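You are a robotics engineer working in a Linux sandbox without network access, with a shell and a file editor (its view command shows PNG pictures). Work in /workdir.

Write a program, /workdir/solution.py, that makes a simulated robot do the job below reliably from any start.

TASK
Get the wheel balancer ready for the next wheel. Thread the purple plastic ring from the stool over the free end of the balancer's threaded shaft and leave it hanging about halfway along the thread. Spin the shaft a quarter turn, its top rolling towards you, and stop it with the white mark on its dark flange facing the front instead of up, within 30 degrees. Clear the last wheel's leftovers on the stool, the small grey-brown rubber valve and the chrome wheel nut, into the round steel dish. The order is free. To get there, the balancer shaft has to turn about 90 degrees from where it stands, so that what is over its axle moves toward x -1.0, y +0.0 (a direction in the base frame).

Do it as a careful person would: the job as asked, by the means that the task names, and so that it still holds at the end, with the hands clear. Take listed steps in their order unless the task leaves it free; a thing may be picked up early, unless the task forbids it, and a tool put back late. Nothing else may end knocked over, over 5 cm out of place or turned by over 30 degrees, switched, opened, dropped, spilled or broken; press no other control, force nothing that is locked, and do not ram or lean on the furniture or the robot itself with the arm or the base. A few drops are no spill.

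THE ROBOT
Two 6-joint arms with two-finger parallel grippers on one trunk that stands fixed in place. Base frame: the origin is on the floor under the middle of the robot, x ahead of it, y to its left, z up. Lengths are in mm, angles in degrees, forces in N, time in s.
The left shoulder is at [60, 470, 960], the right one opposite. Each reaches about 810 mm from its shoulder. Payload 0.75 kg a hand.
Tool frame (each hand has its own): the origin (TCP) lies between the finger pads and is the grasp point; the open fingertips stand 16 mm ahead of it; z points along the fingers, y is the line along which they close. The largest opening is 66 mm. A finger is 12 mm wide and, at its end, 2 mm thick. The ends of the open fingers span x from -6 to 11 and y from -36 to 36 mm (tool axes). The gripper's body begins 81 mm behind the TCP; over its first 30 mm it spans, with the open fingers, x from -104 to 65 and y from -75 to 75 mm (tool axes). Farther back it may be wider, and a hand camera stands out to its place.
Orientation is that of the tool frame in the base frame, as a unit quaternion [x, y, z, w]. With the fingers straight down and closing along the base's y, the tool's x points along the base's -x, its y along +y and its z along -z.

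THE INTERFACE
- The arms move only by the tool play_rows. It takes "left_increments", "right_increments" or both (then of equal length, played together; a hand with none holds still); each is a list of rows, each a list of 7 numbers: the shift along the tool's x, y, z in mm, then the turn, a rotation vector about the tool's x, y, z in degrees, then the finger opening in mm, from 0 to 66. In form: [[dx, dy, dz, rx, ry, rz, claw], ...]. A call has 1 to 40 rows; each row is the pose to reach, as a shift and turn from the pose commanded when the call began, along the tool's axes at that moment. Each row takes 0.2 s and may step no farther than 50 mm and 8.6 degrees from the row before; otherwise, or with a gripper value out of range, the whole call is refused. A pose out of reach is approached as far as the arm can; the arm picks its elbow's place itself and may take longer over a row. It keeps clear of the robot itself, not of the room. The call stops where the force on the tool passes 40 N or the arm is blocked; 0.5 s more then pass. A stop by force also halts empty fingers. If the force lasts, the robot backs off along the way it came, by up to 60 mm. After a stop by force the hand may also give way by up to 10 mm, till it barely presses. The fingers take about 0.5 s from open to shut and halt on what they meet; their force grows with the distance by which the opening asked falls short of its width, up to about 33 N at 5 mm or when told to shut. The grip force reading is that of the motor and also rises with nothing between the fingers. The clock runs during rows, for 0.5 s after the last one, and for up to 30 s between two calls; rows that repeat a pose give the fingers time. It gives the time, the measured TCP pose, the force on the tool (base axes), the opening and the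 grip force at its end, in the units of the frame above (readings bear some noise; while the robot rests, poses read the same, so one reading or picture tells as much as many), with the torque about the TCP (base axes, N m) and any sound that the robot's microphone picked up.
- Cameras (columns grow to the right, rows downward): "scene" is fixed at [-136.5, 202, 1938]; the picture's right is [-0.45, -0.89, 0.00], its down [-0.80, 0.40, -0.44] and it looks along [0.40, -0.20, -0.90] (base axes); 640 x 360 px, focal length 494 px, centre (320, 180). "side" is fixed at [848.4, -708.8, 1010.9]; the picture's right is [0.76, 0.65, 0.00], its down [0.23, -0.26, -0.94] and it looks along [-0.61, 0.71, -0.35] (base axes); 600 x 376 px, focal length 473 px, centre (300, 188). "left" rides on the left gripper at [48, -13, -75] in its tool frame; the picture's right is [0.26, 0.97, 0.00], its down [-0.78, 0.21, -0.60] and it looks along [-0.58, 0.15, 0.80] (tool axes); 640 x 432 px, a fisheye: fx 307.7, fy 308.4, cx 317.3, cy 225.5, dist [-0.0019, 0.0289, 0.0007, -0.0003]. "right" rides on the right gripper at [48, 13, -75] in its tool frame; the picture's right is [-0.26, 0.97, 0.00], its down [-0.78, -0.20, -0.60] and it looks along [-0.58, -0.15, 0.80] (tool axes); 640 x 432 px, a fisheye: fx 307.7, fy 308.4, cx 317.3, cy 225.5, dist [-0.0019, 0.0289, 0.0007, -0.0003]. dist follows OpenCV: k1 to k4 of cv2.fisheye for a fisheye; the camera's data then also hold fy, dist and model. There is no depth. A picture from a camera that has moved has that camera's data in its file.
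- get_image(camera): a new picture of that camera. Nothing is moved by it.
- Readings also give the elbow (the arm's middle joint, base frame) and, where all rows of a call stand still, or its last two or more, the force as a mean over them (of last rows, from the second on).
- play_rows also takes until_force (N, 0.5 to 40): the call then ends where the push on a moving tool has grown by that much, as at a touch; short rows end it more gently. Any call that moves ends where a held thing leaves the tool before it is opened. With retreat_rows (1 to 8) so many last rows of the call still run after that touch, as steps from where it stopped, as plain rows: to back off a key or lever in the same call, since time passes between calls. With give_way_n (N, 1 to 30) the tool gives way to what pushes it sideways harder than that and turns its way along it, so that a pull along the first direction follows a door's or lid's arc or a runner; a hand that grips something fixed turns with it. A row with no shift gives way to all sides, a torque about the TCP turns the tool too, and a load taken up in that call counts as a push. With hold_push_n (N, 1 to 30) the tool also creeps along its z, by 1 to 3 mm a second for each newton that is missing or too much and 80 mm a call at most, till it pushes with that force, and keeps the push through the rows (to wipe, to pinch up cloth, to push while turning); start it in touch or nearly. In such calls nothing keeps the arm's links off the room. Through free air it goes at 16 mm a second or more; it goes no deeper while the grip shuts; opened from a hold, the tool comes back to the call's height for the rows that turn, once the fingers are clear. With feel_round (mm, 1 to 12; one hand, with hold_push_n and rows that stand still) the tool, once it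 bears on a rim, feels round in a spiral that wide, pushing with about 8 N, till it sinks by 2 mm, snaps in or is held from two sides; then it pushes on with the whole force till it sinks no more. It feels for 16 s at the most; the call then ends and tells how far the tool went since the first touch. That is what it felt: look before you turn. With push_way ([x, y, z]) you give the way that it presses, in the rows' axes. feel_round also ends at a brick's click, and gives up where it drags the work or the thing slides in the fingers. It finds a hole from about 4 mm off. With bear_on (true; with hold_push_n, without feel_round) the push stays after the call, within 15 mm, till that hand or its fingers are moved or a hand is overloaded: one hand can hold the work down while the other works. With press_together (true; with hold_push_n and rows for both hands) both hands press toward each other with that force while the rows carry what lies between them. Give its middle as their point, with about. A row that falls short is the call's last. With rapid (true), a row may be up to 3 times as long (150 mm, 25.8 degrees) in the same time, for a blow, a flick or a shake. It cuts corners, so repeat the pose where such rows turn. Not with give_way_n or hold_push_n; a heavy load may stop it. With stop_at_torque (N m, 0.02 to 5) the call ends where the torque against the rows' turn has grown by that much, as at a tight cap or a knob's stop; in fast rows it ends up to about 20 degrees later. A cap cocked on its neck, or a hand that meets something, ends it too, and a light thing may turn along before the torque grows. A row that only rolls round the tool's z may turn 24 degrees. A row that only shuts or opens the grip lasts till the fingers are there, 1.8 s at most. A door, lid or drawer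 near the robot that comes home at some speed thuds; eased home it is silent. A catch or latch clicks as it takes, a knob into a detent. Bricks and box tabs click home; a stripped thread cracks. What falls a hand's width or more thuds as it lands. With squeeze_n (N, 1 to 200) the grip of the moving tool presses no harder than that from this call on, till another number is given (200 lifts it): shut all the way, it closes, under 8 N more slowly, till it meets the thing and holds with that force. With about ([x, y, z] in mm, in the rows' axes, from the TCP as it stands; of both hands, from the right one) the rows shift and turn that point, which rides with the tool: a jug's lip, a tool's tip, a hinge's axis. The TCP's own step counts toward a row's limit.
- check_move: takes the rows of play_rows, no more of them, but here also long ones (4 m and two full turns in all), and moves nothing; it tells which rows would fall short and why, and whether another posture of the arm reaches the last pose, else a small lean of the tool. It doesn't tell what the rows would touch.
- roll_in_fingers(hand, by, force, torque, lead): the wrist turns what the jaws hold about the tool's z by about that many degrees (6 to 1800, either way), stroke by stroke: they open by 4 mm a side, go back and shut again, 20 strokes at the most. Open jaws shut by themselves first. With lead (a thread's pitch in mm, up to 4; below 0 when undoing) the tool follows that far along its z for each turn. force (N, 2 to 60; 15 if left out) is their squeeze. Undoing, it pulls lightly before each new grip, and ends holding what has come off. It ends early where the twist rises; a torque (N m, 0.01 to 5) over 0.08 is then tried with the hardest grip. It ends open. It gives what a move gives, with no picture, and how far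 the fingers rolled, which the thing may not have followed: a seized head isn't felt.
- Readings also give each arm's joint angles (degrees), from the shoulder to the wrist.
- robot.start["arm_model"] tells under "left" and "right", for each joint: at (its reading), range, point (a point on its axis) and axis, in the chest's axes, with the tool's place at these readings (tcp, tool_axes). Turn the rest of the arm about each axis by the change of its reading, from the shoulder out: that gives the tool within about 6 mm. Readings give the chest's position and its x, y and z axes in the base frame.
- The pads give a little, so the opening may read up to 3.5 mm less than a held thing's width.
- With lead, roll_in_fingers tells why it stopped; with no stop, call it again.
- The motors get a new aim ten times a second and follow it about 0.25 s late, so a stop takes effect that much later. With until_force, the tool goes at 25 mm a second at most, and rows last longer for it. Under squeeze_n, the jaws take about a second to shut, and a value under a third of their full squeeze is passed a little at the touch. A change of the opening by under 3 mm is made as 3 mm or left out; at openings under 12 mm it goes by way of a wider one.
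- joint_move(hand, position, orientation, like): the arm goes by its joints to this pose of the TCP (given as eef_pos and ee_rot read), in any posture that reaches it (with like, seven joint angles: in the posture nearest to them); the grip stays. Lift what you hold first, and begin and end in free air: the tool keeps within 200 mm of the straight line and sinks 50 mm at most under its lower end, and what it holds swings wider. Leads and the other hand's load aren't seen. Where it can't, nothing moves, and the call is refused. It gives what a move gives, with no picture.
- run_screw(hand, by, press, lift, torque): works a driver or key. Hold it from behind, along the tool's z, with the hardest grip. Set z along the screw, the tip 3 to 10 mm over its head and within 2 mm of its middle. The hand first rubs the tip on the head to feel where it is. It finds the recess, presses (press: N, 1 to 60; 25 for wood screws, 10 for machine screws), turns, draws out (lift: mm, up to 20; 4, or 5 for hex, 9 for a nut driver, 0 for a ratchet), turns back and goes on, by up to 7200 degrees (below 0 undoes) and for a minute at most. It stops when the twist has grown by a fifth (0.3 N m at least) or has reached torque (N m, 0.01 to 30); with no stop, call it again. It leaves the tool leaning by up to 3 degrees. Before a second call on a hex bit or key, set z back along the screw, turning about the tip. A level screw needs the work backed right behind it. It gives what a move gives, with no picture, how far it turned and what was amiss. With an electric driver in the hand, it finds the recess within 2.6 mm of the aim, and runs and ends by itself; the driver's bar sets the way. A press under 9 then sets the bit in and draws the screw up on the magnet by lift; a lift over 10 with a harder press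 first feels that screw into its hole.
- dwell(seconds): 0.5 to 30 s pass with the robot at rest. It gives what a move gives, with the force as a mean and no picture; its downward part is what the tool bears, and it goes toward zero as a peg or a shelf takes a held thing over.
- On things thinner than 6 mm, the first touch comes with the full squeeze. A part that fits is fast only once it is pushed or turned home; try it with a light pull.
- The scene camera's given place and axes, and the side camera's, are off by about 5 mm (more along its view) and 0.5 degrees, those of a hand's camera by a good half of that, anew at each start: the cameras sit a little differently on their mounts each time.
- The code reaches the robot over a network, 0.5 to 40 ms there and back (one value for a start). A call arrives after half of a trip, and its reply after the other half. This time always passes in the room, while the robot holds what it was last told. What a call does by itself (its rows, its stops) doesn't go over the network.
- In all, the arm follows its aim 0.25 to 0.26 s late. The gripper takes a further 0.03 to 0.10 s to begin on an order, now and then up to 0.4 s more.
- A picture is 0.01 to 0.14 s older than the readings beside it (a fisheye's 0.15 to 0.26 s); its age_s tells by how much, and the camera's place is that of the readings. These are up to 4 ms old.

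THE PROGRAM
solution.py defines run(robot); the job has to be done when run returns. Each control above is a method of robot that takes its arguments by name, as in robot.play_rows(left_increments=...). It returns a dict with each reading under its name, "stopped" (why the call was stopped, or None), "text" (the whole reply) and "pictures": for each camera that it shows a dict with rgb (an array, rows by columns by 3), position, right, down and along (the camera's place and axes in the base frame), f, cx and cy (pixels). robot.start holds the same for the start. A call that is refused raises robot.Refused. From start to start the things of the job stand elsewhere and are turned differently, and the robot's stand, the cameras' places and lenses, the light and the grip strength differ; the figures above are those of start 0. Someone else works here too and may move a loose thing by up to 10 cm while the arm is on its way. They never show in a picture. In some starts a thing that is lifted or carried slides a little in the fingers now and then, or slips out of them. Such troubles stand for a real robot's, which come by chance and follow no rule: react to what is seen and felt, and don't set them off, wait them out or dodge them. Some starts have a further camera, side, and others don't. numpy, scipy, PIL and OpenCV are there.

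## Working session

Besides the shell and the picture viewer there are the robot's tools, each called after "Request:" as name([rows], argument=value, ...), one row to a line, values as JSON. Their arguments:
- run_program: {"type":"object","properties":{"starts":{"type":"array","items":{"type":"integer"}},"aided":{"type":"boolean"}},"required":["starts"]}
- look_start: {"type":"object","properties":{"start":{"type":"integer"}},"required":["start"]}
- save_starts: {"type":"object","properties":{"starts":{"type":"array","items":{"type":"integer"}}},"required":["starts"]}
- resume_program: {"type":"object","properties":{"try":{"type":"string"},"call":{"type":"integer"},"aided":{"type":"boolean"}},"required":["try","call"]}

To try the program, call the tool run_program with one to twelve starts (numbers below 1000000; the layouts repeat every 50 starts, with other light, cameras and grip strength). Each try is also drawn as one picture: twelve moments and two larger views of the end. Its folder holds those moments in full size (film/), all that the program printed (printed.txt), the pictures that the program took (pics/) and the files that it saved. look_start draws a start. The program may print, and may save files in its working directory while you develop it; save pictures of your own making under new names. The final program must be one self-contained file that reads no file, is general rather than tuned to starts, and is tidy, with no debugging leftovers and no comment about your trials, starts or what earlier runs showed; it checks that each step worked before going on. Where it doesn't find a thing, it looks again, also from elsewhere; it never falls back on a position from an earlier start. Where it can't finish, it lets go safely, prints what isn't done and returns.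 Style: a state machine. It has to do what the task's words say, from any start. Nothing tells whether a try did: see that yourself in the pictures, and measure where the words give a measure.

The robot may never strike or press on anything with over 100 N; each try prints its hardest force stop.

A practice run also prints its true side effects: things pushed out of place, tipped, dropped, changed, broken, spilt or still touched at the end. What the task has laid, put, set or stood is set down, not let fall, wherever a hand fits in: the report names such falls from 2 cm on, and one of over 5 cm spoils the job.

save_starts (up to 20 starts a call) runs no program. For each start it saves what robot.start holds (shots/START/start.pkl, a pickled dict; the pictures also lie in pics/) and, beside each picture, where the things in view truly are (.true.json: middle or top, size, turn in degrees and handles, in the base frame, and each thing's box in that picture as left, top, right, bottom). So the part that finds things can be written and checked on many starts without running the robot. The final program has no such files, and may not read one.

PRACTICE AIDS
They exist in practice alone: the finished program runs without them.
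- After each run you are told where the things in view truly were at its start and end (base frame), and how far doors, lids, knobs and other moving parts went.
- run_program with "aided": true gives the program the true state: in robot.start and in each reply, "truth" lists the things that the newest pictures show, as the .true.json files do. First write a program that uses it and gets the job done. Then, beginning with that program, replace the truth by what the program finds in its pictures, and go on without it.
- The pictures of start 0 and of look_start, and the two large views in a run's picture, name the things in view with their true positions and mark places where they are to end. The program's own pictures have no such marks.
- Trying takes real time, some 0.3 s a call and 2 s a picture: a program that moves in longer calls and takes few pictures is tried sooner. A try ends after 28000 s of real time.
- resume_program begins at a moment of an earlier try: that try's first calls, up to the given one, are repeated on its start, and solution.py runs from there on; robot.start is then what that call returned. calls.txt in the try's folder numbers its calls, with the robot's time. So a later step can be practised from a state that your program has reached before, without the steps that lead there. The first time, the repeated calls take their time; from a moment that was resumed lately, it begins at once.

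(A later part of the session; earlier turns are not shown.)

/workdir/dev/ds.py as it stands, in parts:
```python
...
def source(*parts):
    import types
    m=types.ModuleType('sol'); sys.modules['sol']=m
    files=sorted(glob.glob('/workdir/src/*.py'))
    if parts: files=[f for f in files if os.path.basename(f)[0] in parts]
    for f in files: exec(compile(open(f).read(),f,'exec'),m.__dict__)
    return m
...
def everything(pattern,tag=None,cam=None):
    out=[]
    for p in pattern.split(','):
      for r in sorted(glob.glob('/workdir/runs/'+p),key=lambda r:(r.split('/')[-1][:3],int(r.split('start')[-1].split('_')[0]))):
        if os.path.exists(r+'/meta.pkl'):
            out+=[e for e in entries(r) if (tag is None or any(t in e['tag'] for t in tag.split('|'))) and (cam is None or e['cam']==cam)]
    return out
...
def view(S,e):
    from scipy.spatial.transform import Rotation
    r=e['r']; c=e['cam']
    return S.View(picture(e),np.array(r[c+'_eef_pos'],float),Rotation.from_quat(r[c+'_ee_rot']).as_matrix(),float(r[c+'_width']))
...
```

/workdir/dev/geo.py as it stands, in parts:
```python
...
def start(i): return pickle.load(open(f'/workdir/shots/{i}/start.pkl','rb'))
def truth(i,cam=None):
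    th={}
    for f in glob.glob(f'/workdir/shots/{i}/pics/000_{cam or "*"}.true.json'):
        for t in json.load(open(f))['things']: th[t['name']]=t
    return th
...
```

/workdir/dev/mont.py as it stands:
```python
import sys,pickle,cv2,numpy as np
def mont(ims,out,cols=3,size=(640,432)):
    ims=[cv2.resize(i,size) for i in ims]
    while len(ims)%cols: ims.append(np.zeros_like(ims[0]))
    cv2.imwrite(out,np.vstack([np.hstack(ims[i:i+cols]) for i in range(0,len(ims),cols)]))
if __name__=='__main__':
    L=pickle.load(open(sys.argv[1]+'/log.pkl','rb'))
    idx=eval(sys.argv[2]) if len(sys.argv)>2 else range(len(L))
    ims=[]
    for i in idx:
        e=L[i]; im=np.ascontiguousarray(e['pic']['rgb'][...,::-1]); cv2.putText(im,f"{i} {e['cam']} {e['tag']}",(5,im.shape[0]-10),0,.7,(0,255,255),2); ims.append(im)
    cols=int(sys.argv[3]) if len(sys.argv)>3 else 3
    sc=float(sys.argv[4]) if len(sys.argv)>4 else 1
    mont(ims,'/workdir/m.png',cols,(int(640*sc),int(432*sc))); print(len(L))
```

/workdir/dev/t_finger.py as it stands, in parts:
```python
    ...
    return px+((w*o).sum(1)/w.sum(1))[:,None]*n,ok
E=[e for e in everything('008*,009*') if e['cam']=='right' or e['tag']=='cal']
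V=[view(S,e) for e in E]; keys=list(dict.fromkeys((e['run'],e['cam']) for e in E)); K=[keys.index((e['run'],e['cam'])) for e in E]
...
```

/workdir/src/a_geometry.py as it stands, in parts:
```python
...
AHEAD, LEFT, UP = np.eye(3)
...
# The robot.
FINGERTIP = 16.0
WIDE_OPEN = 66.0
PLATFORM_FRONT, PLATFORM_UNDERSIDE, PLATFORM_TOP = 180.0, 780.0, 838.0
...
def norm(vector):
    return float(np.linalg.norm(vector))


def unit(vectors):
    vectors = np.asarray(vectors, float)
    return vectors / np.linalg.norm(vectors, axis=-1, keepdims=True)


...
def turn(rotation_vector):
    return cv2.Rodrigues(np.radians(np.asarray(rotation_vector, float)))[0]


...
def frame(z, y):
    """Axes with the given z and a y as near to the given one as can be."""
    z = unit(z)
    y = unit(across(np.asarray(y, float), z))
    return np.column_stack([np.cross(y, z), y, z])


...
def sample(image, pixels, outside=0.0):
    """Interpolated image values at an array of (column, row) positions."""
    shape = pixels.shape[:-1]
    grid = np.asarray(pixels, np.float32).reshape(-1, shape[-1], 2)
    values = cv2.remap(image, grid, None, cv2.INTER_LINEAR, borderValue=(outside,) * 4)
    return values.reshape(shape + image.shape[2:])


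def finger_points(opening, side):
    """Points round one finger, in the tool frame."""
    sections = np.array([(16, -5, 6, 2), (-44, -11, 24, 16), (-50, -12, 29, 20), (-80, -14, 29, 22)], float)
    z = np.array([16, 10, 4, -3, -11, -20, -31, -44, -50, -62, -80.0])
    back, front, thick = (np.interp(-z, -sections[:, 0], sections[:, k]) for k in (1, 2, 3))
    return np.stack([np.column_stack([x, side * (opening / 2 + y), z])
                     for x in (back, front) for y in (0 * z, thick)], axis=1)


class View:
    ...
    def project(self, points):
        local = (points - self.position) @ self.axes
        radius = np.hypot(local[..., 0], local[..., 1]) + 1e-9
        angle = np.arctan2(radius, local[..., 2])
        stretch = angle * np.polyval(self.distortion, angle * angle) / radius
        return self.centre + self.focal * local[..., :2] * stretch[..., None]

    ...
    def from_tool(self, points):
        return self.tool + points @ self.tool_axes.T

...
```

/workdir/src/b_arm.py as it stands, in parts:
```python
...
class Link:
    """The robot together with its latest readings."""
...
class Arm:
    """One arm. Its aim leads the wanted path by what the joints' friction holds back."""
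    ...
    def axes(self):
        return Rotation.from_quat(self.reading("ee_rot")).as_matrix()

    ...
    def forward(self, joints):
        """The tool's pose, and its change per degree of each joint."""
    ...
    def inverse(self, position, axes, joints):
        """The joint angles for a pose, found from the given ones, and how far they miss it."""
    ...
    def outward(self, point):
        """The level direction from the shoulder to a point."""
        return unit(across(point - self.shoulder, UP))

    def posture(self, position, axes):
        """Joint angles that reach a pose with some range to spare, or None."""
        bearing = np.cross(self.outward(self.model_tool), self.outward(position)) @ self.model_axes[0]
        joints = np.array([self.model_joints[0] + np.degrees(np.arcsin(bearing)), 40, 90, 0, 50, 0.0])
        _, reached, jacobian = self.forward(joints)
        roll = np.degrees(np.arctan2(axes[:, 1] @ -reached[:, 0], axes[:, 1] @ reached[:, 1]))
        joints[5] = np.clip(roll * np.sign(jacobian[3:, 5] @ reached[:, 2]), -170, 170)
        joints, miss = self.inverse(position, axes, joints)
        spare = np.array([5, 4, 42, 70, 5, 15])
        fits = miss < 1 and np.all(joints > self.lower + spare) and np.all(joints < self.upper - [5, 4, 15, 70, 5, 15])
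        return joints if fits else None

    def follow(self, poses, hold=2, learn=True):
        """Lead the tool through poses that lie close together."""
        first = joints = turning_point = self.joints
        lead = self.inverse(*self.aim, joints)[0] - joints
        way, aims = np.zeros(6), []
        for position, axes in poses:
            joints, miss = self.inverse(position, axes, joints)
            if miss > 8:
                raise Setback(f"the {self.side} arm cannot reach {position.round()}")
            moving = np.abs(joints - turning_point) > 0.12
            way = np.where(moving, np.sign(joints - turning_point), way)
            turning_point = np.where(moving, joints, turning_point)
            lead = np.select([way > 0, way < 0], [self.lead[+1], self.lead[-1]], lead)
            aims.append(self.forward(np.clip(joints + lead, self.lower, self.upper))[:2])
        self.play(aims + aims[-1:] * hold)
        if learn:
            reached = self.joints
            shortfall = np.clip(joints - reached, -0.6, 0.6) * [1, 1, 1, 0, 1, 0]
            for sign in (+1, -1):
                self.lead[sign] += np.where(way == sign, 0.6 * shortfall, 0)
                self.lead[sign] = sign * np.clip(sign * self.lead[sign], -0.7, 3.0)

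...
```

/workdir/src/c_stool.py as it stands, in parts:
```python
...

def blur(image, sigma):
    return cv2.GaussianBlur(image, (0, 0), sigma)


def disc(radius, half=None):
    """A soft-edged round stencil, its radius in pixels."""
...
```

View /workdir/m.png

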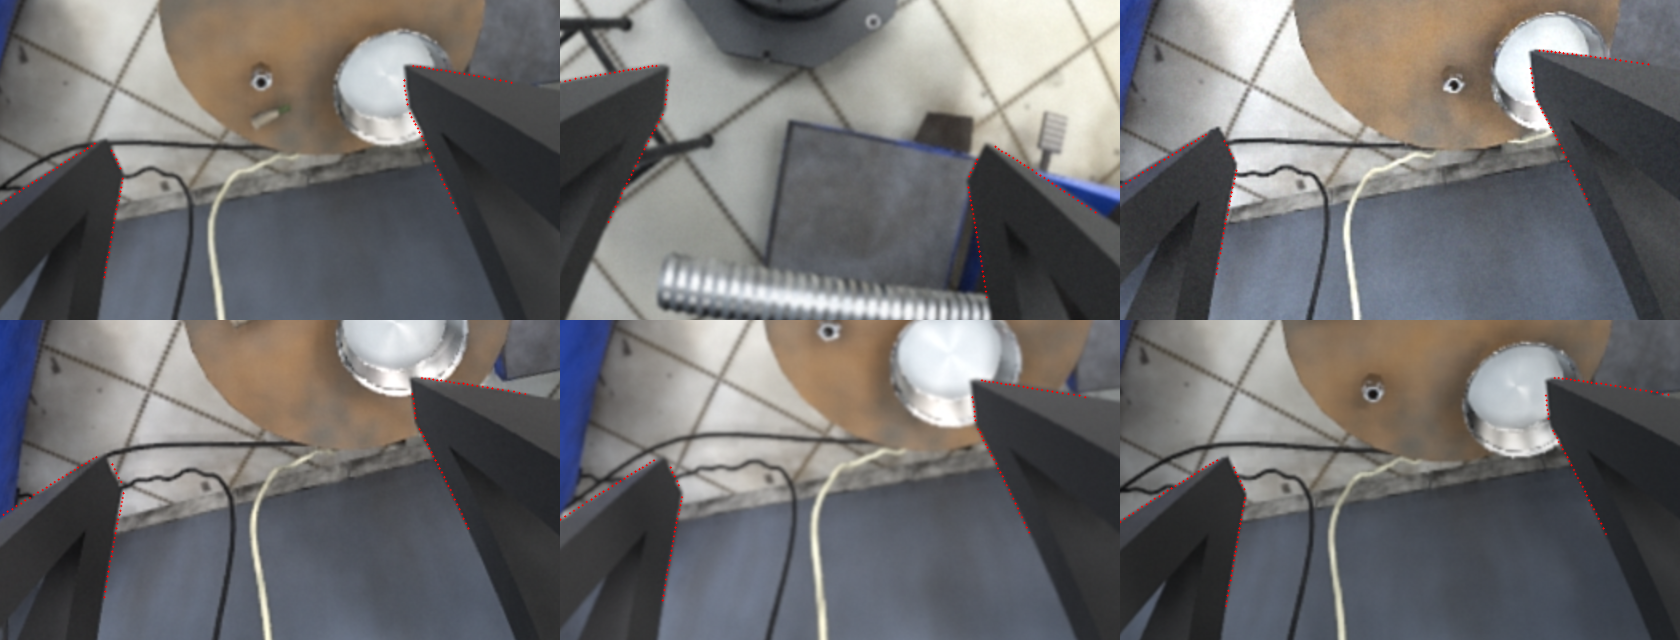

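```bash
cd /workdir; python3 - <<'EOF'
s=open('src/a_geometry.py').read()
s=s.replace("sections = np.array([(16, -5, 6, 2), (-44, -11, 24, 16), (-50, -12, 29, 20), (-80, -14, 29, 22)], float)",
"sections = np.array([(16, -4, 9, 2), (-10, -10, 14, 14), (-44, -11, 24, 20), (-50, -12, 29, 24),\n                         (-80, -14, 29, 24)], float)")
s=s.replace("z = np.array([16, 10, 4, -3, -11, -20, -31, -44, -50, -62, -80.0])","z = np.array([16, 10, 4, -3, -10, -20, -31, -44, -50, -62, -80.0])")
s=s.replace('''def finger_points(''','''def blur(image, sigma):
    return cv2.GaussianBlur(image, (0, 0), sigma)


def finger_points(''')
s=s.rstrip('\n')+'''


class Mount:
    """Where a hand camera really sits, learnt from the outline of the fingertips in its pictures."""

    TIP = np.array([(-1, 0, 17), (1, 1.5, 17), (7, 0, 17), (9, 1.5, 17),
                    (-10.5, 2.6, -9.5), (-6.5, 14, -9.5), (13.6, 2.6, -9.5), (13.8, 14, -9.5)])

    def __init__(self):
        self.shifts = np.mgrid[-6.3:6.4:0.7, -6.3:6.4:0.7, -8:8.1:1].reshape(3, -1).T
        self.evidence = -0.0005 * np.sum(self.shifts ** 2, axis=1)

    @property
    def shift(self):
        return self.shifts[np.argmax(self.evidence)]

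    @property
    def known(self):
        return self.evidence.max() > 0.3

    def learn(self, view):
        light = np.log(blur(view.rgb.max(axis=-1), 1.0) + 20)
        fits = []
        for side in (-1, 1):
            corners = view.from_tool((self.TIP + [0, view.opening / 2, 0]) * [1, side, 1])
            pixels = view.project(corners)
            hull = cv2.convexHull(pixels.astype(np.float32), returnPoints=False)[:, 0]
            points, normals = [], []
            for a, b in zip(hull, np.roll(hull, -1)):
                edge = pixels[b] - pixels[a]
                for share in np.arange(2, norm(edge) - 2, 4) / norm(edge) if min(a, b) < 4 else []:
                    points.append(corners[a] + share * (corners[b] - corners[a]))
                    normals.append(unit([edge[1], -edge[0]]))
            pixels = view.project(np.array(points) - (self.shifts @ view.tool_axes.T)[:, None])
            steps = sample(light, pixels + 1.5 * np.array(normals)) - sample(light, pixels - 1.5 * np.array(normals))
            fits.append(np.mean(steps / (np.abs(steps) + 0.3), axis=1))
        self.evidence += np.mean(fits, axis=0)


'''
open('src/a_geometry.py','w').write(s)
s=open('src/c_stool.py').read()
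s=s.replace('''def blur(image, sigma):
    return cv2.GaussianBlur(image, (0, 0), sigma)


''','')
open('src/c_stool.py','w').write(s)
EOF
cat > dev/t_mount.py <<'EOF'
from ds import *
import time
S=source()
E=everything('008*,009*')
for run in dict.fromkeys(e['run'] for e in E):
    o=''
    for cam in('right','left'):
        M=S.Mount()
        for i,e in enumerate([e for e in E if e['run']==run and e['cam']==cam]):
            t=time.time(); M.learn(view(S,e))
            if i in(0,1,3,6): o+=f"{M.shift}{M.evidence.max():.1f} "
        o+='| '
    print(run[9:],o.replace('[ ','[').replace('  ',' '))
print(time.time()-t)
EOF
python3 dev/t_mount.py
```

```text
0 [1.4 2.8 -1. ]0.5 [1.4 2.8 0. ]1.1 [0.7 2.8 1. ]2.4 [1.4 2.8 0. ]4.1 | [0. 1.4 5. ]0.4 [4.2 3.5 -5. ]0.6 [-0.7 1.4 7. ]1.2 | 
1 [0. 1.4 2. ]0.5 [0. 1.4 1. ]1.0 [0. 1.4 1. ]1.6 [0. 0.7 1. ]3.1 | [-4.2 3.5 4. ]0.4 [-3.5 3.5 3. ]0.6 [-4.2 2.8 4. ]1.0 | 
2 [-2.8 2.1 2. ]0.5 [-2.8 2.1 2. ]1.0 [-2.8 2.1 2. ]1.8 [-2.8 2.1 2. ]3.1 | [1.4 0.7 -2. ]0.5 [0.7 0.7 0. ]0.6 [1.4 0.7 -2. ]1.3 | 
3 [-0.7 2.1 2. ]0.5 [-0.7 2.1 2. ]1.0 [0. 2.1 0. ]1.9 [0. 2.1 0. ]3.3 | [5.6 2.1 -2. ]0.4 [1.4 0. 6. ]0.6 [6.3 2.1 -3. ]1.2 | 
4 [0. 1.4 1. ]0.5 [0. 2.1 1. ]0.9 [0. 1.4 1. ]1.9 [-0.7 1.4 3. ]3.4 | [-3.5 1.4 1. ]0.5 [-1.4 2.8 -4. ]0.6 [-3.5 1.4 2. ]1.3 | 
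5 [-0.7 -0.7 4. ]0.5 [-0.7 -0.7 4. ]1.0 [-0.7 -0.7 4. ]2.2 [-1.4 -0.7 5. ]3.8 | [0.7 -5.6 5. ]0.4 [0. -6.3 6. ]0.5 [0. -5.6 7. ]1.1 | 
6 [-2.8 1.4 0. ]0.5 [-2.8 1.4 0. ]1.1 [-2.8 1.4 0. ]2.0 [-2.8 1.4 0. ]3.4 | [0.7 2.8 2. ]0.5 [2.1 3.5 -1. ]0.5 [0. 2.8 4. ]1.3 | 
7 [0.7 -0.7 0. ]0.5 [0.7 -0.7 0. ]1.0 [0.7 -0.7 0. ]2.2 [0. -0.7 1. ]3.6 | [0. 2.1 3. ]0.5 [0. 2.1 3. ]0.6 [0. 2.1 3. ]1.4 | 
8 [4.2 2.1 -2. ]0.5 [4.2 2.1 -2. ]1.1 [4.2 2.1 -1. ]2.3 [4.2 2.1 -1. ]3.5 | [0. -3.5 0. ]0.5 [-0.7 -3.5 1. ]0.6 [-0.7 -3.5 1. ]1.2 | 
9 [0.7 0. -3. ]0.5 [1.4 0. -3. ]0.9 [1.4 0. -3. ]2.0 [1.4 0. -3. ]3.4 | [3.5 2.1 2. ]0.4 [2.8 1.4 2. ]0.5 [3.5 1.4 1. ]1.2 | 
10 [1.4 1.4 1. ]0.5 [1.4 1.4 0. ]1.0 [1.4 1.4 0. ]2.1 [1.4 1.4 0. ]3.4 | [2.1 0.7 5. ]0.4 [4.9 2.1 -1. ]0.5 [2.8 0.7 4. ]1.3 | 
11 [0. 0. -3.]0.5 [0. 0. -3.]1.0 [0. 0. -3.]2.1 [0. 0. -3.]3.5 | [-0.7 2.8 -1. ]0.4 [-0.7 2.8 -1. ]0.4 [-0.7 2.8 0. ]1.2 | 
12 [2.1 2.8 0. ]0.5 [2.1 2.8 -1. ]0.9 [2.1 2.8 0. ]1.9 [2.1 2.8 0. ]3.2 | [2.1 -1.4 4. ]0.4 [4.2 -0.7 0. ]0.5 [2.8 -1.4 3. ]1.2 | 
13 [0.7 2.1 -3. ]0.5 [0.  2.1 -1. ]0.9 [0.  2.1 -1. ]2.0 [0.  2.1 -1. ]3.5 | [-2.8 -3.5 0. ]0.5 [-2.1 -3.5 -1. ]0.6 [-2.8 -3.5 1. ]1.1 | 
0.06005978584289551
```

```bash
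cd /workdir; cat > dev/t_poses.py <<'EOF'
from ds import *
import geo,itertools
S=source('a','b'); globals().update({k:getattr(S,k) for k in 'UP LEFT AHEAD frame turn unit norm heading across'.split()})
class R: pass
r=R(); r.start=geo.start(0); L=S.Link(r); La=S.Arm(L,'left'); Ra=S.Arm(L,'right')
print('range',Ra.lower,Ra.upper); print('points in tool frame',((Ra.model_points-Ra.model_tool)@Ra.model_tool_axes).round())
lay=sorted({tuple(geo.truth(i)['balancer shaft']['pivot'][:2]) for i in range(50)}); print(lay)
def cam(arm,eye,target,y,below):
    sg=1 if arm is Ra else -1
    A=frame(target-eye,y)@frame([-np.tan(np.radians(below)),-.13*sg,1],LEFT).T
    return eye-A@[48,13*sg,-75],A
def J(a,p,A):
    j=a.posture(p,A); return None if j is None else j.round().astype(int).tolist()
rs=lambda d:np.cos(np.radians(d))*UP-np.sin(np.radians(d))*AHEAD
for X,P in lay:
    m=np.array([X,P-170,700.]); tip=m-125*LEFT; st=np.array([X-20,P-560,635.])
    print(X,P,'over',J(Ra,*cam(Ra,st+[-120,0,460],st,LEFT,22)),'obs',J(Ra,*cam(Ra,tip+[-50,-220,48],tip,-AHEAD,18)),'gauge',[J(La,*cam(La,m+90*LEFT+260*rs(l),m+110*LEFT,LEFT,15)) is not None for l in(25,45,65)])
    o='   spin'
    for lean in(0,10,20):
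        o+=f' lean{lean}:'
        for th in(-20,-5,20,45,60,75):
            A=turn(-th*LEFT)@turn([-lean,0,0])@frame(-UP,-AHEAD); j=J(La,m-70*LEFT,A); o+=' -' if j is None or J(La,m-70*LEFT-75*A[:,2],A) is None else f' {j[1]}/{j[2]}'
    print(o,j)
    o='   thread'
    for al in(30,40,50):
      o+=f' a{al}:'
      for be in(0,6,12):
        A=turn([-be,0,0])@turn([0,-al,0])@frame(-UP,LEFT); j=J(La,tip-45*LEFT-38*A[:,2],A); o+=' -' if j is None or J(La,tip-45*LEFT+100*UP-38*A[:,2],A) is None else f' {j[1]}/{j[2]}/{j[4]}'
    print(o)
EOF
python3 dev/t_poses.py
```

```text
range [-175. -104.    2. -175. -105. -175.] [175.  70. 178. 175. 126. 175.]
points in tool frame [[ 320.  -81.   76.]
 [ 321.  -81.   28.]
 [ 281.  -71. -275.]
 [  94.  -24. -225.]
 [  -0.   -0. -200.]
 [  -0.    0.  -95.]]
[(370.0, 260.0), (370.0, 310.0), (420.0, 260.0), (420.0, 310.0), (420.0, 360.0), (470.0, 310.0), (470.0, 360.0), (520.0, 410.0)]
370.0 260.0 over [32, -15, 115, 9, 83, 28] obs None gauge [True, True, True]
   spin lean0: - 63/56 - - - - lean10: 66/53 57/68 - - - - lean20: 61/65 54/78 - - - - None
   thread a30: - 63/54/52 59/63/42 a40: - 64/57/52 61/64/44 a50: - - 65/63/51
370.0 310.0 over [40, -9, 110, 10, 81, 36] obs None gauge [True, True, False]
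   spin lean0: 63/59 55/73 - - - - lean10: 58/69 51/82 - - - - lean20: 55/78 49/89 - - - - None
   thread a30: 57/66/51 54/74/42 51/80/34 a40: 58/69/52 56/76/45 53/82/38 a50: 61/70/55 59/76/50 57/81/46
420.0 260.0 over [27, -7, 107, 9, 83, 24] obs None gauge [True, True, True]
   spin lean0: - - - - - - lean10: - 64/54 55/75 - - - lean20: - 60/65 53/83 - - - None
   thread a30: - - 64/54/43 a40: - - 65/57/44 a50: - - -
420.0 310.0 over [35, -2, 102, 10, 83, 31] obs None gauge [True, True, False]
   spin lean0: - 61/59 - - - - lean10: 66/53 57/70 50/88 - - - lean20: 62/63 54/78 48/95 - - - None
   thread a30: 62/57/53 58/66/43 55/73/34 a40: 62/62/51 59/69/43 56/76/37 a50: 64/65/53 61/70/48 59/76/43
420.0 360.0 over [41, 4, 95, 10, 83, 37] obs None gauge [True, True, False]
   spin lean0: 63/57 55/74 - - - - lean10: 59/67 51/81 - - - - lean20: 57/75 50/88 44/104 - - - None
   thread a30: 53/75/44 50/82/35 48/87/27 a40: 54/80/44 52/85/37 50/90/32 a50: 56/82/48 55/86/44 53/90/41
470.0 310.0 over [30, 6, 92, 9, 85, 27] obs [27, 48, 104, 103, 48, -149] gauge [True, True, False]
   spin lean0: - - 58/69 - - - lean10: - 64/53 54/78 - - - lean20: - 61/63 52/85 - - - None
   thread a30: - 63/55/46 59/63/36 a40: - 63/60/43 60/67/36 a50: - 65/63/46 62/68/41
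470.0 360.0 over [36, 11, 85, 10, 86, 33] obs None gauge [True, True, False]
   spin lean0: - 62/58 52/82 - - - lean10: - 58/67 49/89 - - - lean20: 65/57 56/74 48/94 50/105 - - None
   thread a30: 58/66/45 54/73/37 52/79/28 a40: 57/72/43 55/77/36 53/82/30 a50: 59/75/46 57/79/41 56/84/38
520.0 410.0 over [38, 26, 63, 10, 93, 36] obs [34, 59, 76, 93, 41, -127] gauge [True, True, True]
   spin lean0: - 65/53 53/81 - - - lean10: - 61/61 51/87 - - - lean20: - 59/67 50/91 51/103 56/106 63/104 [40, 63, 104, 21, -64, 91]
   thread a30: 56/70/40 53/76/31 51/81/23 a40: 55/77/37 53/81/30 52/86/24 a50: 57/81/40 55/85/36 54/88/32
```

```bash
cd /workdir; python3 - <<'EOF'
s=open('src/b_arm.py').read()
i=s.index('    def posture'); j=s.index('    def follow')
s=s[:i]+'''    def posture(self, position, axes):
        """Joint angles that reach a pose with range to spare and the forearm least rolled; or None."""
        wrist = position - WRIST_LENGTH * axes[:, 2]
        bearing = np.cross(self.outward(self.model_tool), self.outward(wrist)) @ self.model_axes[0]
        postures = []
        for pitch in (50, -40):
            joints = np.array([self.model_joints[0] + np.degrees(np.arcsin(bearing)), 40, 90, 0, pitch, 0.0])
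            _, reached, jacobian = self.forward(joints)
            roll = np.degrees(np.arctan2(axes[:, 1] @ -reached[:, 0], axes[:, 1] @ reached[:, 1]))
            joints[5] = np.clip(roll * np.sign(jacobian[3:, 5] @ reached[:, 2]), -170, 170)
            joints, miss = self.inverse(position, axes, joints)
            if miss < 1 and np.all((joints > self.lower + [5, 4, 42, 70, 5, 15])
                                   & (joints < self.upper - [5, 4, 15, 70, 5, 15])):
                postures.append(joints)
        return min(postures, key=lambda joints: abs(joints[3]), default=None)

'''+s[j:]
open('src/b_arm.py','w').write(s)
s=open('src/a_geometry.py').read()
s=s.replace("FINGERTIP = 16.0\n","FINGERTIP, WRIST_LENGTH = 16.0, 200.0\n")
open('src/a_geometry.py','w').write(s)
s=open('dev/t_poses.py').read()
i=s.index('for X,P in lay:')
s=s[:i]+'''for X,P in lay:
    m=np.array([X,P-170,700.]); tip=m-125*LEFT; st=np.array([X-20,P-560,635.])
    print(X,P,'obs',J(Ra,*cam(Ra,tip+[-50,-220,48],tip,-AHEAD,18)),'gauge',[J(La,*cam(La,m+90*LEFT+260*rs(l),m+110*LEFT,LEFT,15)) for l in(45,65)])
    o='   spin'
    for lean in(20,28):
        o+=f' lean{lean}:'
        for th in(-10,15,30,40,50):
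            A=turn(-th*LEFT)@turn([-lean,0,0])@frame(-UP,-AHEAD); j=J(La,m-70*LEFT,A); o+=' -' if j is None or J(La,m-70*LEFT-75*A[:,2],A) is None else f' {j[1]}/{j[3]}/{j[4]}'
    print(o,j)
    o='   hand'
    H=np.array([max(st[0]-30,370),st[1]+100,790])
    for pitch,roll in((30,0),(30,30),(40,30),(40,45)):
        zl=La.outward(H)*np.cos(np.radians(pitch))-UP*np.sin(np.radians(pitch)); AL=frame(zl,np.cross(UP,zl))@turn([0,0,roll]); AR=frame(AL[:,1],-zl); pr=H-AR@[0,28,13]
        o+=f' | {J(La,H-38*zl,AL)} {J(Ra,pr,AR)} w{(pr-200*AR[:,2])[[0,2]].round().astype(int).tolist()}'.replace(', ',',')
    print(o)
'''
open('dev/t_poses.py','w').write(s)
EOF
python3 dev/t_poses.py | tail -24
```

```text
370.0 260.0 obs [26, 41, 129, -63, -55, 9] gauge [[69, 8, 133, -50, 36, 108], [88, 24, 137, -80, 51, 157]]
   spin lean20: 56/30/45 50/-1/16 50/97/-14 51/72/-24 54/64/-36 lean28: 55/44/39 49/46/8 49/39/-11 51/41/-24 54/43/-36 [64, 54, 103, 43, -36, 92]
   hand | [65,56,67,0,-4,0] None w[187,776] | [65,56,67,0,-4,-30] None w[190,684] | [65,57,58,0,15,-30] None w[183,690] | [65,57,58,0,15,-45] None w[202,657]
370.0 310.0 obs [35, 42, 124, -57, -51, 13] gauge [[64, 2, 142, -55, 32, 110], [87, 20, 148, 94, -50, -14]]
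   spin lean20: 51/33/41 45/7/9 45/64/-13 48/54/-26 51/51/-39 lean28: 50/49/37 45/94/8 46/16/-17 48/27/-29 51/32/-42 [60, 51, 113, 32, -42, 101]
   hand | [63,49,83,0,-12,0] [57,57,131,31,-97,34] w[190,776] | [63,49,83,0,-12,-30] None w[192,684] | [63,49,76,-1,5,-29] None w[184,690] | [63,49,76,-1,5,-44] None w[202,657]
420.0 260.0 obs [23, 43, 119, -72, -53, 18] gauge [[60, 11, 128, -50, 32, 100], [78, 24, 136, -89, 47, 155]]
   spin lean20: 63/27/53 54/4/21 - 54/76/-20 56/62/-31 lean28: 60/39/46 53/36/14 52/40/-6 53/38/-19 56/38/-31 [58, 56, 96, 38, -31, 91]
   hand | [65,56,67,0,-4,0] None w[187,776] | [65,56,67,0,-4,-30] None w[190,684] | [65,57,58,0,15,-30] None w[183,690] | [65,57,58,0,15,-45] None w[202,657]
420.0 310.0 obs [30, 44, 114, -67, -49, 21] gauge [[55, 5, 137, -55, 28, 100], [75, 21, 146, 82, -47, -15]]
   spin lean20: 56/29/48 49/13/15 48/77/-9 50/53/-21 53/48/-34 lean28: 55/42/43 48/61/12 48/5/-11 50/21/-24 53/27/-37 [54, 53, 107, 27, -37, 101]
   hand | [63,49,83,0,-12,0] [57,57,131,31,-97,34] w[190,776] | [63,49,83,0,-12,-30] None w[192,684] | [63,49,76,-1,5,-29] None w[184,690] | [63,49,76,-1,5,-44] None w[202,657]
420.0 360.0 obs [36, 47, 108, -64, -45, 26] gauge [[48, 0, 145, -60, 23, 100], [71, 19, 156, 72, -48, -5]]
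   spin lean20: 52/32/45 45/29/11 45/35/-11 47/35/-25 50/36/-38 lean28: 51/46/42 45/85/13 45/-8/-17 47/10/-29 51/17/-42 [49, 51, 116, 17, -42, 107]
   hand | [61,43,97,0,-20,0] [61,56,124,33,-90,30] w[194,776] | [61,43,97,0,-20,-30] None w[194,684] | [61,42,90,0,-2,-30] None w[185,690] | [61,42,90,0,-2,-45] None w[202,657]
470.0 310.0 obs [26, 48, 104, -77, -48, 31] gauge [[47, 10, 130, -51, 25, 90], [64, 22, 143, 73, -44, -18]]
   spin lean20: 64/26/57 53/14/22 - 53/57/-16 55/46/-29 lean28: 62/37/51 53/45/18 52/-21/-6 53/15/-18 55/22/-31 [48, 55, 99, 22, -31, 100]
   hand | [60,53,75,0,-8,0] [46,57,126,15,-93,31] w[248,776] | [60,53,75,0,-8,-30] None w[246,684] | [60,53,67,0,10,-30] None w[237,690] | [60,53,67,0,10,-45] None w[252,657]
470.0 360.0 obs [32, 50, 97, -75, -44, 36] gauge [[40, 5, 138, -55, 20, 88], [57, 20, 151, 61, -45, -9]]
   spin lean20: 58/28/53 49/24/17 48/45/-5 49/33/-19 52/32/-33 lean28: 57/40/49 49/61/17 48/-27/-12 50/2/-23 52/11/-36 [43, 52, 108, 11, -36, 107]
   hand | [58,46,89,0,-16,0] [51,57,119,18,-86,29] w[253,776] | [58,46,89,0,-16,-30] None w[249,684] | [58,45,83,-2,2,-28] None w[239,690] | [58,45,83,-2,2,-43] None w[252,657]
520.0 410.0 obs [34, 59, 76, -87, -41, 53] gauge [[25, 7, 134, -45, 14, 66], [37, 19, 152, 39, -43, -6]]
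   spin lean20: 62/26/60 51/29/22 - 50/12/-16 52/17/-30 lean28: 61/36/56 51/55/23 - 51/-18/-22 53/-3/-34 [32, 53, 106, -3, -34, 113]
   hand | [52,45,93,0,-18,0] [46,59,105,8,-74,28] w[318,776] | [52,45,93,0,-18,-30] None w[307,684] | [52,44,86,-3,0,-27] None w[296,690] | [52,44,86,-4,0,-41] None w[305,657]
```

```bash
cd /workdir && ls -la . src dev && cat src/a_geometry.py
```

```text
.:
total 11660
drwxr-xr-x  8 agent agent    4096 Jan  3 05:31 .
drwxr-xr-x 22 root  root     4096 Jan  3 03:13 ..
drwxr-xr-x  2 agent agent    4096 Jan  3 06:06 dev
-rw-r--r--  1 agent agent 1260988 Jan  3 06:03 m.png
-rw-r--r--  1 agent agent 3640154 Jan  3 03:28 m_left.png
-rw-r--r--  1 agent agent 3471080 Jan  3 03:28 m_right.png
-rw-r--r--  1 agent agent 3504905 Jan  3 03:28 m_side.png
drwxr-xr-x  2 agent agent    4096 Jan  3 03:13 pics
drwxr-xr-x 20 agent agent    4096 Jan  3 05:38 runs
drwxr-xr-x 52 agent agent    4096 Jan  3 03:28 shots
-rw-r--r--  1 agent agent   18246 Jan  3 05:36 solution.py
drwxr-xr-x  2 agent agent    4096 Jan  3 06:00 src
drwxr-xr-x  3 agent agent    4096 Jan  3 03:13 start0
-rw-r--r--  1 agent agent     763 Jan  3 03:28 summ.py

dev:
total 112
drwxr-xr-x 2 agent agent 4096 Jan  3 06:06 .
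drwxr-xr-x 8 agent agent 4096 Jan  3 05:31 ..
-rw-r--r-- 1 agent agent 5801 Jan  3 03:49 base.py
-rw-r--r-- 1 agent agent 2214 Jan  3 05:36 c1.py
-rw-r--r-- 1 agent agent 2259 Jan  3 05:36 ds.py
-rw-r--r-- 1 agent agent 1258 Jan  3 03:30 e1.py
-rw-r--r-- 1 agent agent  880 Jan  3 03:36 e2.py
-rw-r--r-- 1 agent agent 2185 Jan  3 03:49 e3.py
-rw-r--r-- 1 agent agent 2560 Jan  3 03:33 geo.py
-rw-r--r-- 1 agent agent 1030 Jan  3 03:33 kin.py
-rw-r--r-- 1 agent agent 2096 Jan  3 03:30 lib0.py
-rw-r--r-- 1 agent agent 1101 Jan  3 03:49 lib1.py
-rw-r--r-- 1 agent agent  786 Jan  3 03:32 mont.py
-rw-r--r-- 1 agent agent 1016 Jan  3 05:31 rec.py
-rw-r--r-- 1 agent agent 1250 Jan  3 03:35 ring0.py
-rw-r--r-- 1 agent agent  539 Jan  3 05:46 t_crop.py
-rw-r--r-- 1 agent agent 2808 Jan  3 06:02 t_finger.py
-rw-r--r-- 1 agent agent 1261 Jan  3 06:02 t_finger2.py
-rw-r--r-- 1 agent agent  464 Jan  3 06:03 t_mount.py
-rw-r--r-- 1 agent agent 1781 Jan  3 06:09 t_poses.py
-rw-r--r-- 1 agent agent  777 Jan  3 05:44 t_ring.py
-rw-r--r-- 1 agent agent 1331 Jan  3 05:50 t_shaft.py
-rw-r--r-- 1 agent agent  640 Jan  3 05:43 t_stool.py
-rw-r--r-- 1 agent agent  925 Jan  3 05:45 t_stool2.py
-rw-r--r-- 1 agent agent 1614 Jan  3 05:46 t_things.py
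-rw-r--r-- 1 agent agent  982 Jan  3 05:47 t_things2.py
-rw-r--r-- 1 agent agent  440 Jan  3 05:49 t_unwrap.py

src:
total 56
drwxr-xr-x 2 agent agent 4096 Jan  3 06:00 .
drwxr-xr-x 8 agent agent 4096 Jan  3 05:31 ..
-rw-r--r-- 1 agent agent 7604 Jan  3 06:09 a_geometry.py
-rw-r--r-- 1 agent agent 9060 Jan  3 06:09 b_arm.py
-rw-r--r-- 1 agent agent 8593 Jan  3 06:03 c_stool.py
-rw-r--r-- 1 agent agent 4287 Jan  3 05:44 d_ring.py
-rw-r--r-- 1 agent agent 5168 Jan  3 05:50 e_shaft.py
import enum
import itertools
from dataclasses import dataclass, field

import cv2
import numpy as np
from scipy import ndimage
from scipy.optimize import least_squares
from scipy.spatial.transform import Rotation

# Lengths are in mm and angles in degrees.
AHEAD, LEFT, UP = np.eye(3)

# The things of the job.
STOOL_RADIUS, STOOL_HEIGHT = 164.0, 635.0
DISH_RADIUS, DISH_HEIGHT = 60.0, 50.0
NUT_RADIUS, NUT_HEIGHT = 11.0, 30.0
VALVE_RADIUS, VALVE_LENGTH = 9.0, 44.0
RING_BORE, RING_WALL, RING_LIP, RING_HEIGHT, RING_LIP_HEIGHT = 29.25, 34.25, 37.0, 9.0, 2.0
SHAFT_RADIUS, SHAFT_HEIGHT, THREAD_LENGTH, THREAD_PITCH = 18.0, 700.0, 250.0, 8.1
FLANGE_RADIUS, FLANGE_WIDTH = 90.0, 20.0

# The robot.
FINGERTIP, WRIST_LENGTH = 16.0, 200.0
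WIDE_OPEN = 66.0
PLATFORM_FRONT, PLATFORM_UNDERSIDE, PLATFORM_TOP = 180.0, 780.0, 838.0


# ---------------------------------------------------------------- geometry

def norm(vector):
    return float(np.linalg.norm(vector))


def unit(vectors):
    vectors = np.asarray(vectors, float)
    return vectors / np.linalg.norm(vectors, axis=-1, keepdims=True)


def across(vector, axis):
    """The part of a vector that is square to a unit axis."""
    return vector - np.multiply.outer(vector @ axis, axis)


def turn(rotation_vector):
    return cv2.Rodrigues(np.radians(np.asarray(rotation_vector, float)))[0]


def turn_of(matrix):
    return Rotation.from_matrix(matrix).as_rotvec(degrees=True)


def frame(z, y):
    """Axes with the given z and a y as near to the given one as can be."""
    z = unit(z)
    y = unit(across(np.asarray(y, float), z))
    return np.column_stack([np.cross(y, z), y, z])


def heading(degrees):
    angle = np.radians(degrees)
    return np.stack([np.cos(angle), np.sin(angle), np.zeros_like(angle)], axis=-1)


def at_height(point, z):
    return np.array([point[0], point[1], z])


def robust_fit(residuals, spread, scales, start=None):
    """Least squares that shrugs off outliers, each unknown having a zero-mean prior."""
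    spread = np.asarray(spread, float)
    x = np.zeros(len(spread)) if start is None else start
    for scale in scales:
        def weighted(x):
            r = residuals(x) / scale
            return np.concatenate([np.sign(r) * np.sqrt(np.log1p(r * r)), x / spread])

        def slopes(x):
            base = weighted(x)
            return np.column_stack([(weighted(x + step) - base) / 0.05 for step in 0.05 * np.eye(len(x))])

        x = least_squares(weighted, x, slopes, max_nfev=15, ftol=1e-4).x
    return x


# ---------------------------------------------------------------- hand cameras

def sample(image, pixels, outside=0.0):
    """Interpolated image values at an array of (column, row) positions."""
    shape = pixels.shape[:-1]
    grid = np.asarray(pixels, np.float32).reshape(-1, shape[-1], 2)
    values = cv2.remap(image, grid, None, cv2.INTER_LINEAR, borderValue=(outside,) * 4)
    return values.reshape(shape + image.shape[2:])


def blur(image, sigma):
    return cv2.GaussianBlur(image, (0, 0), sigma)


def finger_points(opening, side):
    """Points round one finger, in the tool frame."""
    sections = np.array([(16, -4, 9, 2), (-10, -10, 14, 14), (-44, -11, 24, 20), (-50, -12, 29, 24),
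                         (-80, -14, 29, 24)], float)
    z = np.array([16, 10, 4, -3, -10, -20, -31, -44, -50, -62, -80.0])
    back, front, thick = (np.interp(-z, -sections[:, 0], sections[:, k]) for k in (1, 2, 3))
    return np.stack([np.column_stack([x, side * (opening / 2 + y), z])
                     for x in (back, front) for y in (0 * z, thick)], axis=1)


class View:
    """A fisheye picture, with the camera's pose and that of the hand that carries it."""

    def __init__(self, picture, tool, tool_axes, opening):
        self.rgb = np.asarray(picture["rgb"], np.float32)
        self.focal = np.array([picture["f"], picture["fy"]])
        self.centre = np.array([picture["cx"], picture["cy"]])
        self.distortion = np.r_[np.asarray(picture["dist"], float)[::-1], 1.0]
        self.position = np.array(picture["position"], float)
        self.axes = frame(picture["along"], picture["down"])
        self.tool, self.tool_axes, self.opening = tool, tool_axes, opening

    def project(self, points):
        local = (points - self.position) @ self.axes
        radius = np.hypot(local[..., 0], local[..., 1]) + 1e-9
        angle = np.arctan2(radius, local[..., 2])
        stretch = angle * np.polyval(self.distortion, angle * angle) / radius
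        return self.centre + self.focal * local[..., :2] * stretch[..., None]

    def rays(self, pixels):
        offset = (pixels - self.centre) / self.focal
        radius = np.linalg.norm(offset, axis=-1, keepdims=True) + 1e-12
        angle = radius
        for _ in range(8):
            angle = radius / np.polyval(self.distortion, angle * angle)
        return np.concatenate([np.sin(angle) * offset / radius, np.cos(angle)], axis=-1) @ self.axes.T

    def on_plane(self, pixels, z):
        rays = self.rays(pixels)
        return self.position + rays * (z - self.position[2]) / rays[..., 2:]

    def from_tool(self, points):
        return self.tool + points @ self.tool_axes.T

    def to_tool(self, points):
        return (points - self.tool) @ self.tool_axes

    def clear(self, margin=6):
        """1 where the picture shows the room, 0 on the fingers and beyond the lens's rim."""
        mask = np.zeros(self.rgb.shape[:2], np.uint8)
        cv2.circle(mask, tuple(int(v) for v in self.centre), int(1.08 * self.focal[0]), 1, -1)
        for side in (-1, 1):
            pixels = self.project(self.from_tool(finger_points(self.opening, side)))
            for upper, lower in zip(pixels, pixels[1:]):
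                cv2.fillConvexPoly(mask, cv2.convexHull(np.vstack([upper, lower]).astype(np.int32)), 0)
        return cv2.erode(mask, np.ones((2 * margin + 1,) * 2, np.uint8)).astype(np.float32)


class Mount:
    """Where a hand camera really sits, learnt from the outline of the fingertips in its pictures."""

    TIP = np.array([(-1, 0, 17), (1, 1.5, 17), (7, 0, 17), (9, 1.5, 17),
                    (-10.5, 2.6, -9.5), (-6.5, 14, -9.5), (13.6, 2.6, -9.5), (13.8, 14, -9.5)])

    def __init__(self):
        self.shifts = np.mgrid[-6.3:6.4:0.7, -6.3:6.4:0.7, -8:8.1:1].reshape(3, -1).T
        self.evidence = -0.0005 * np.sum(self.shifts ** 2, axis=1)

    @property
    def shift(self):
        return self.shifts[np.argmax(self.evidence)]

    @property
    def known(self):
        return self.evidence.max() > 0.3

    def learn(self, view):
        light = np.log(blur(view.rgb.max(axis=-1), 1.0) + 20)
        fits = []
        for side in (-1, 1):
            corners = view.from_tool((self.TIP + [0, view.opening / 2, 0]) * [1, side, 1])
            pixels = view.project(corners)
            hull = cv2.convexHull(pixels.astype(np.float32), returnPoints=False)[:, 0]
            points, normals = [], []
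            for a, b in zip(hull, np.roll(hull, -1)):
                edge = pixels[b] - pixels[a]
                for share in np.arange(2, norm(edge) - 2, 4) / norm(edge) if min(a, b) < 4 else []:
                    points.append(corners[a] + share * (corners[b] - corners[a]))
                    normals.append(unit([edge[1], -edge[0]]))
            pixels = view.project(np.array(points) - (self.shifts @ view.tool_axes.T)[:, None])
            steps = sample(light, pixels + 1.5 * np.array(normals)) - sample(light, pixels - 1.5 * np.array(normals))
            fits.append(np.mean(steps / (np.abs(steps) + 0.3), axis=1))
        self.evidence += np.mean(fits, axis=0)
```

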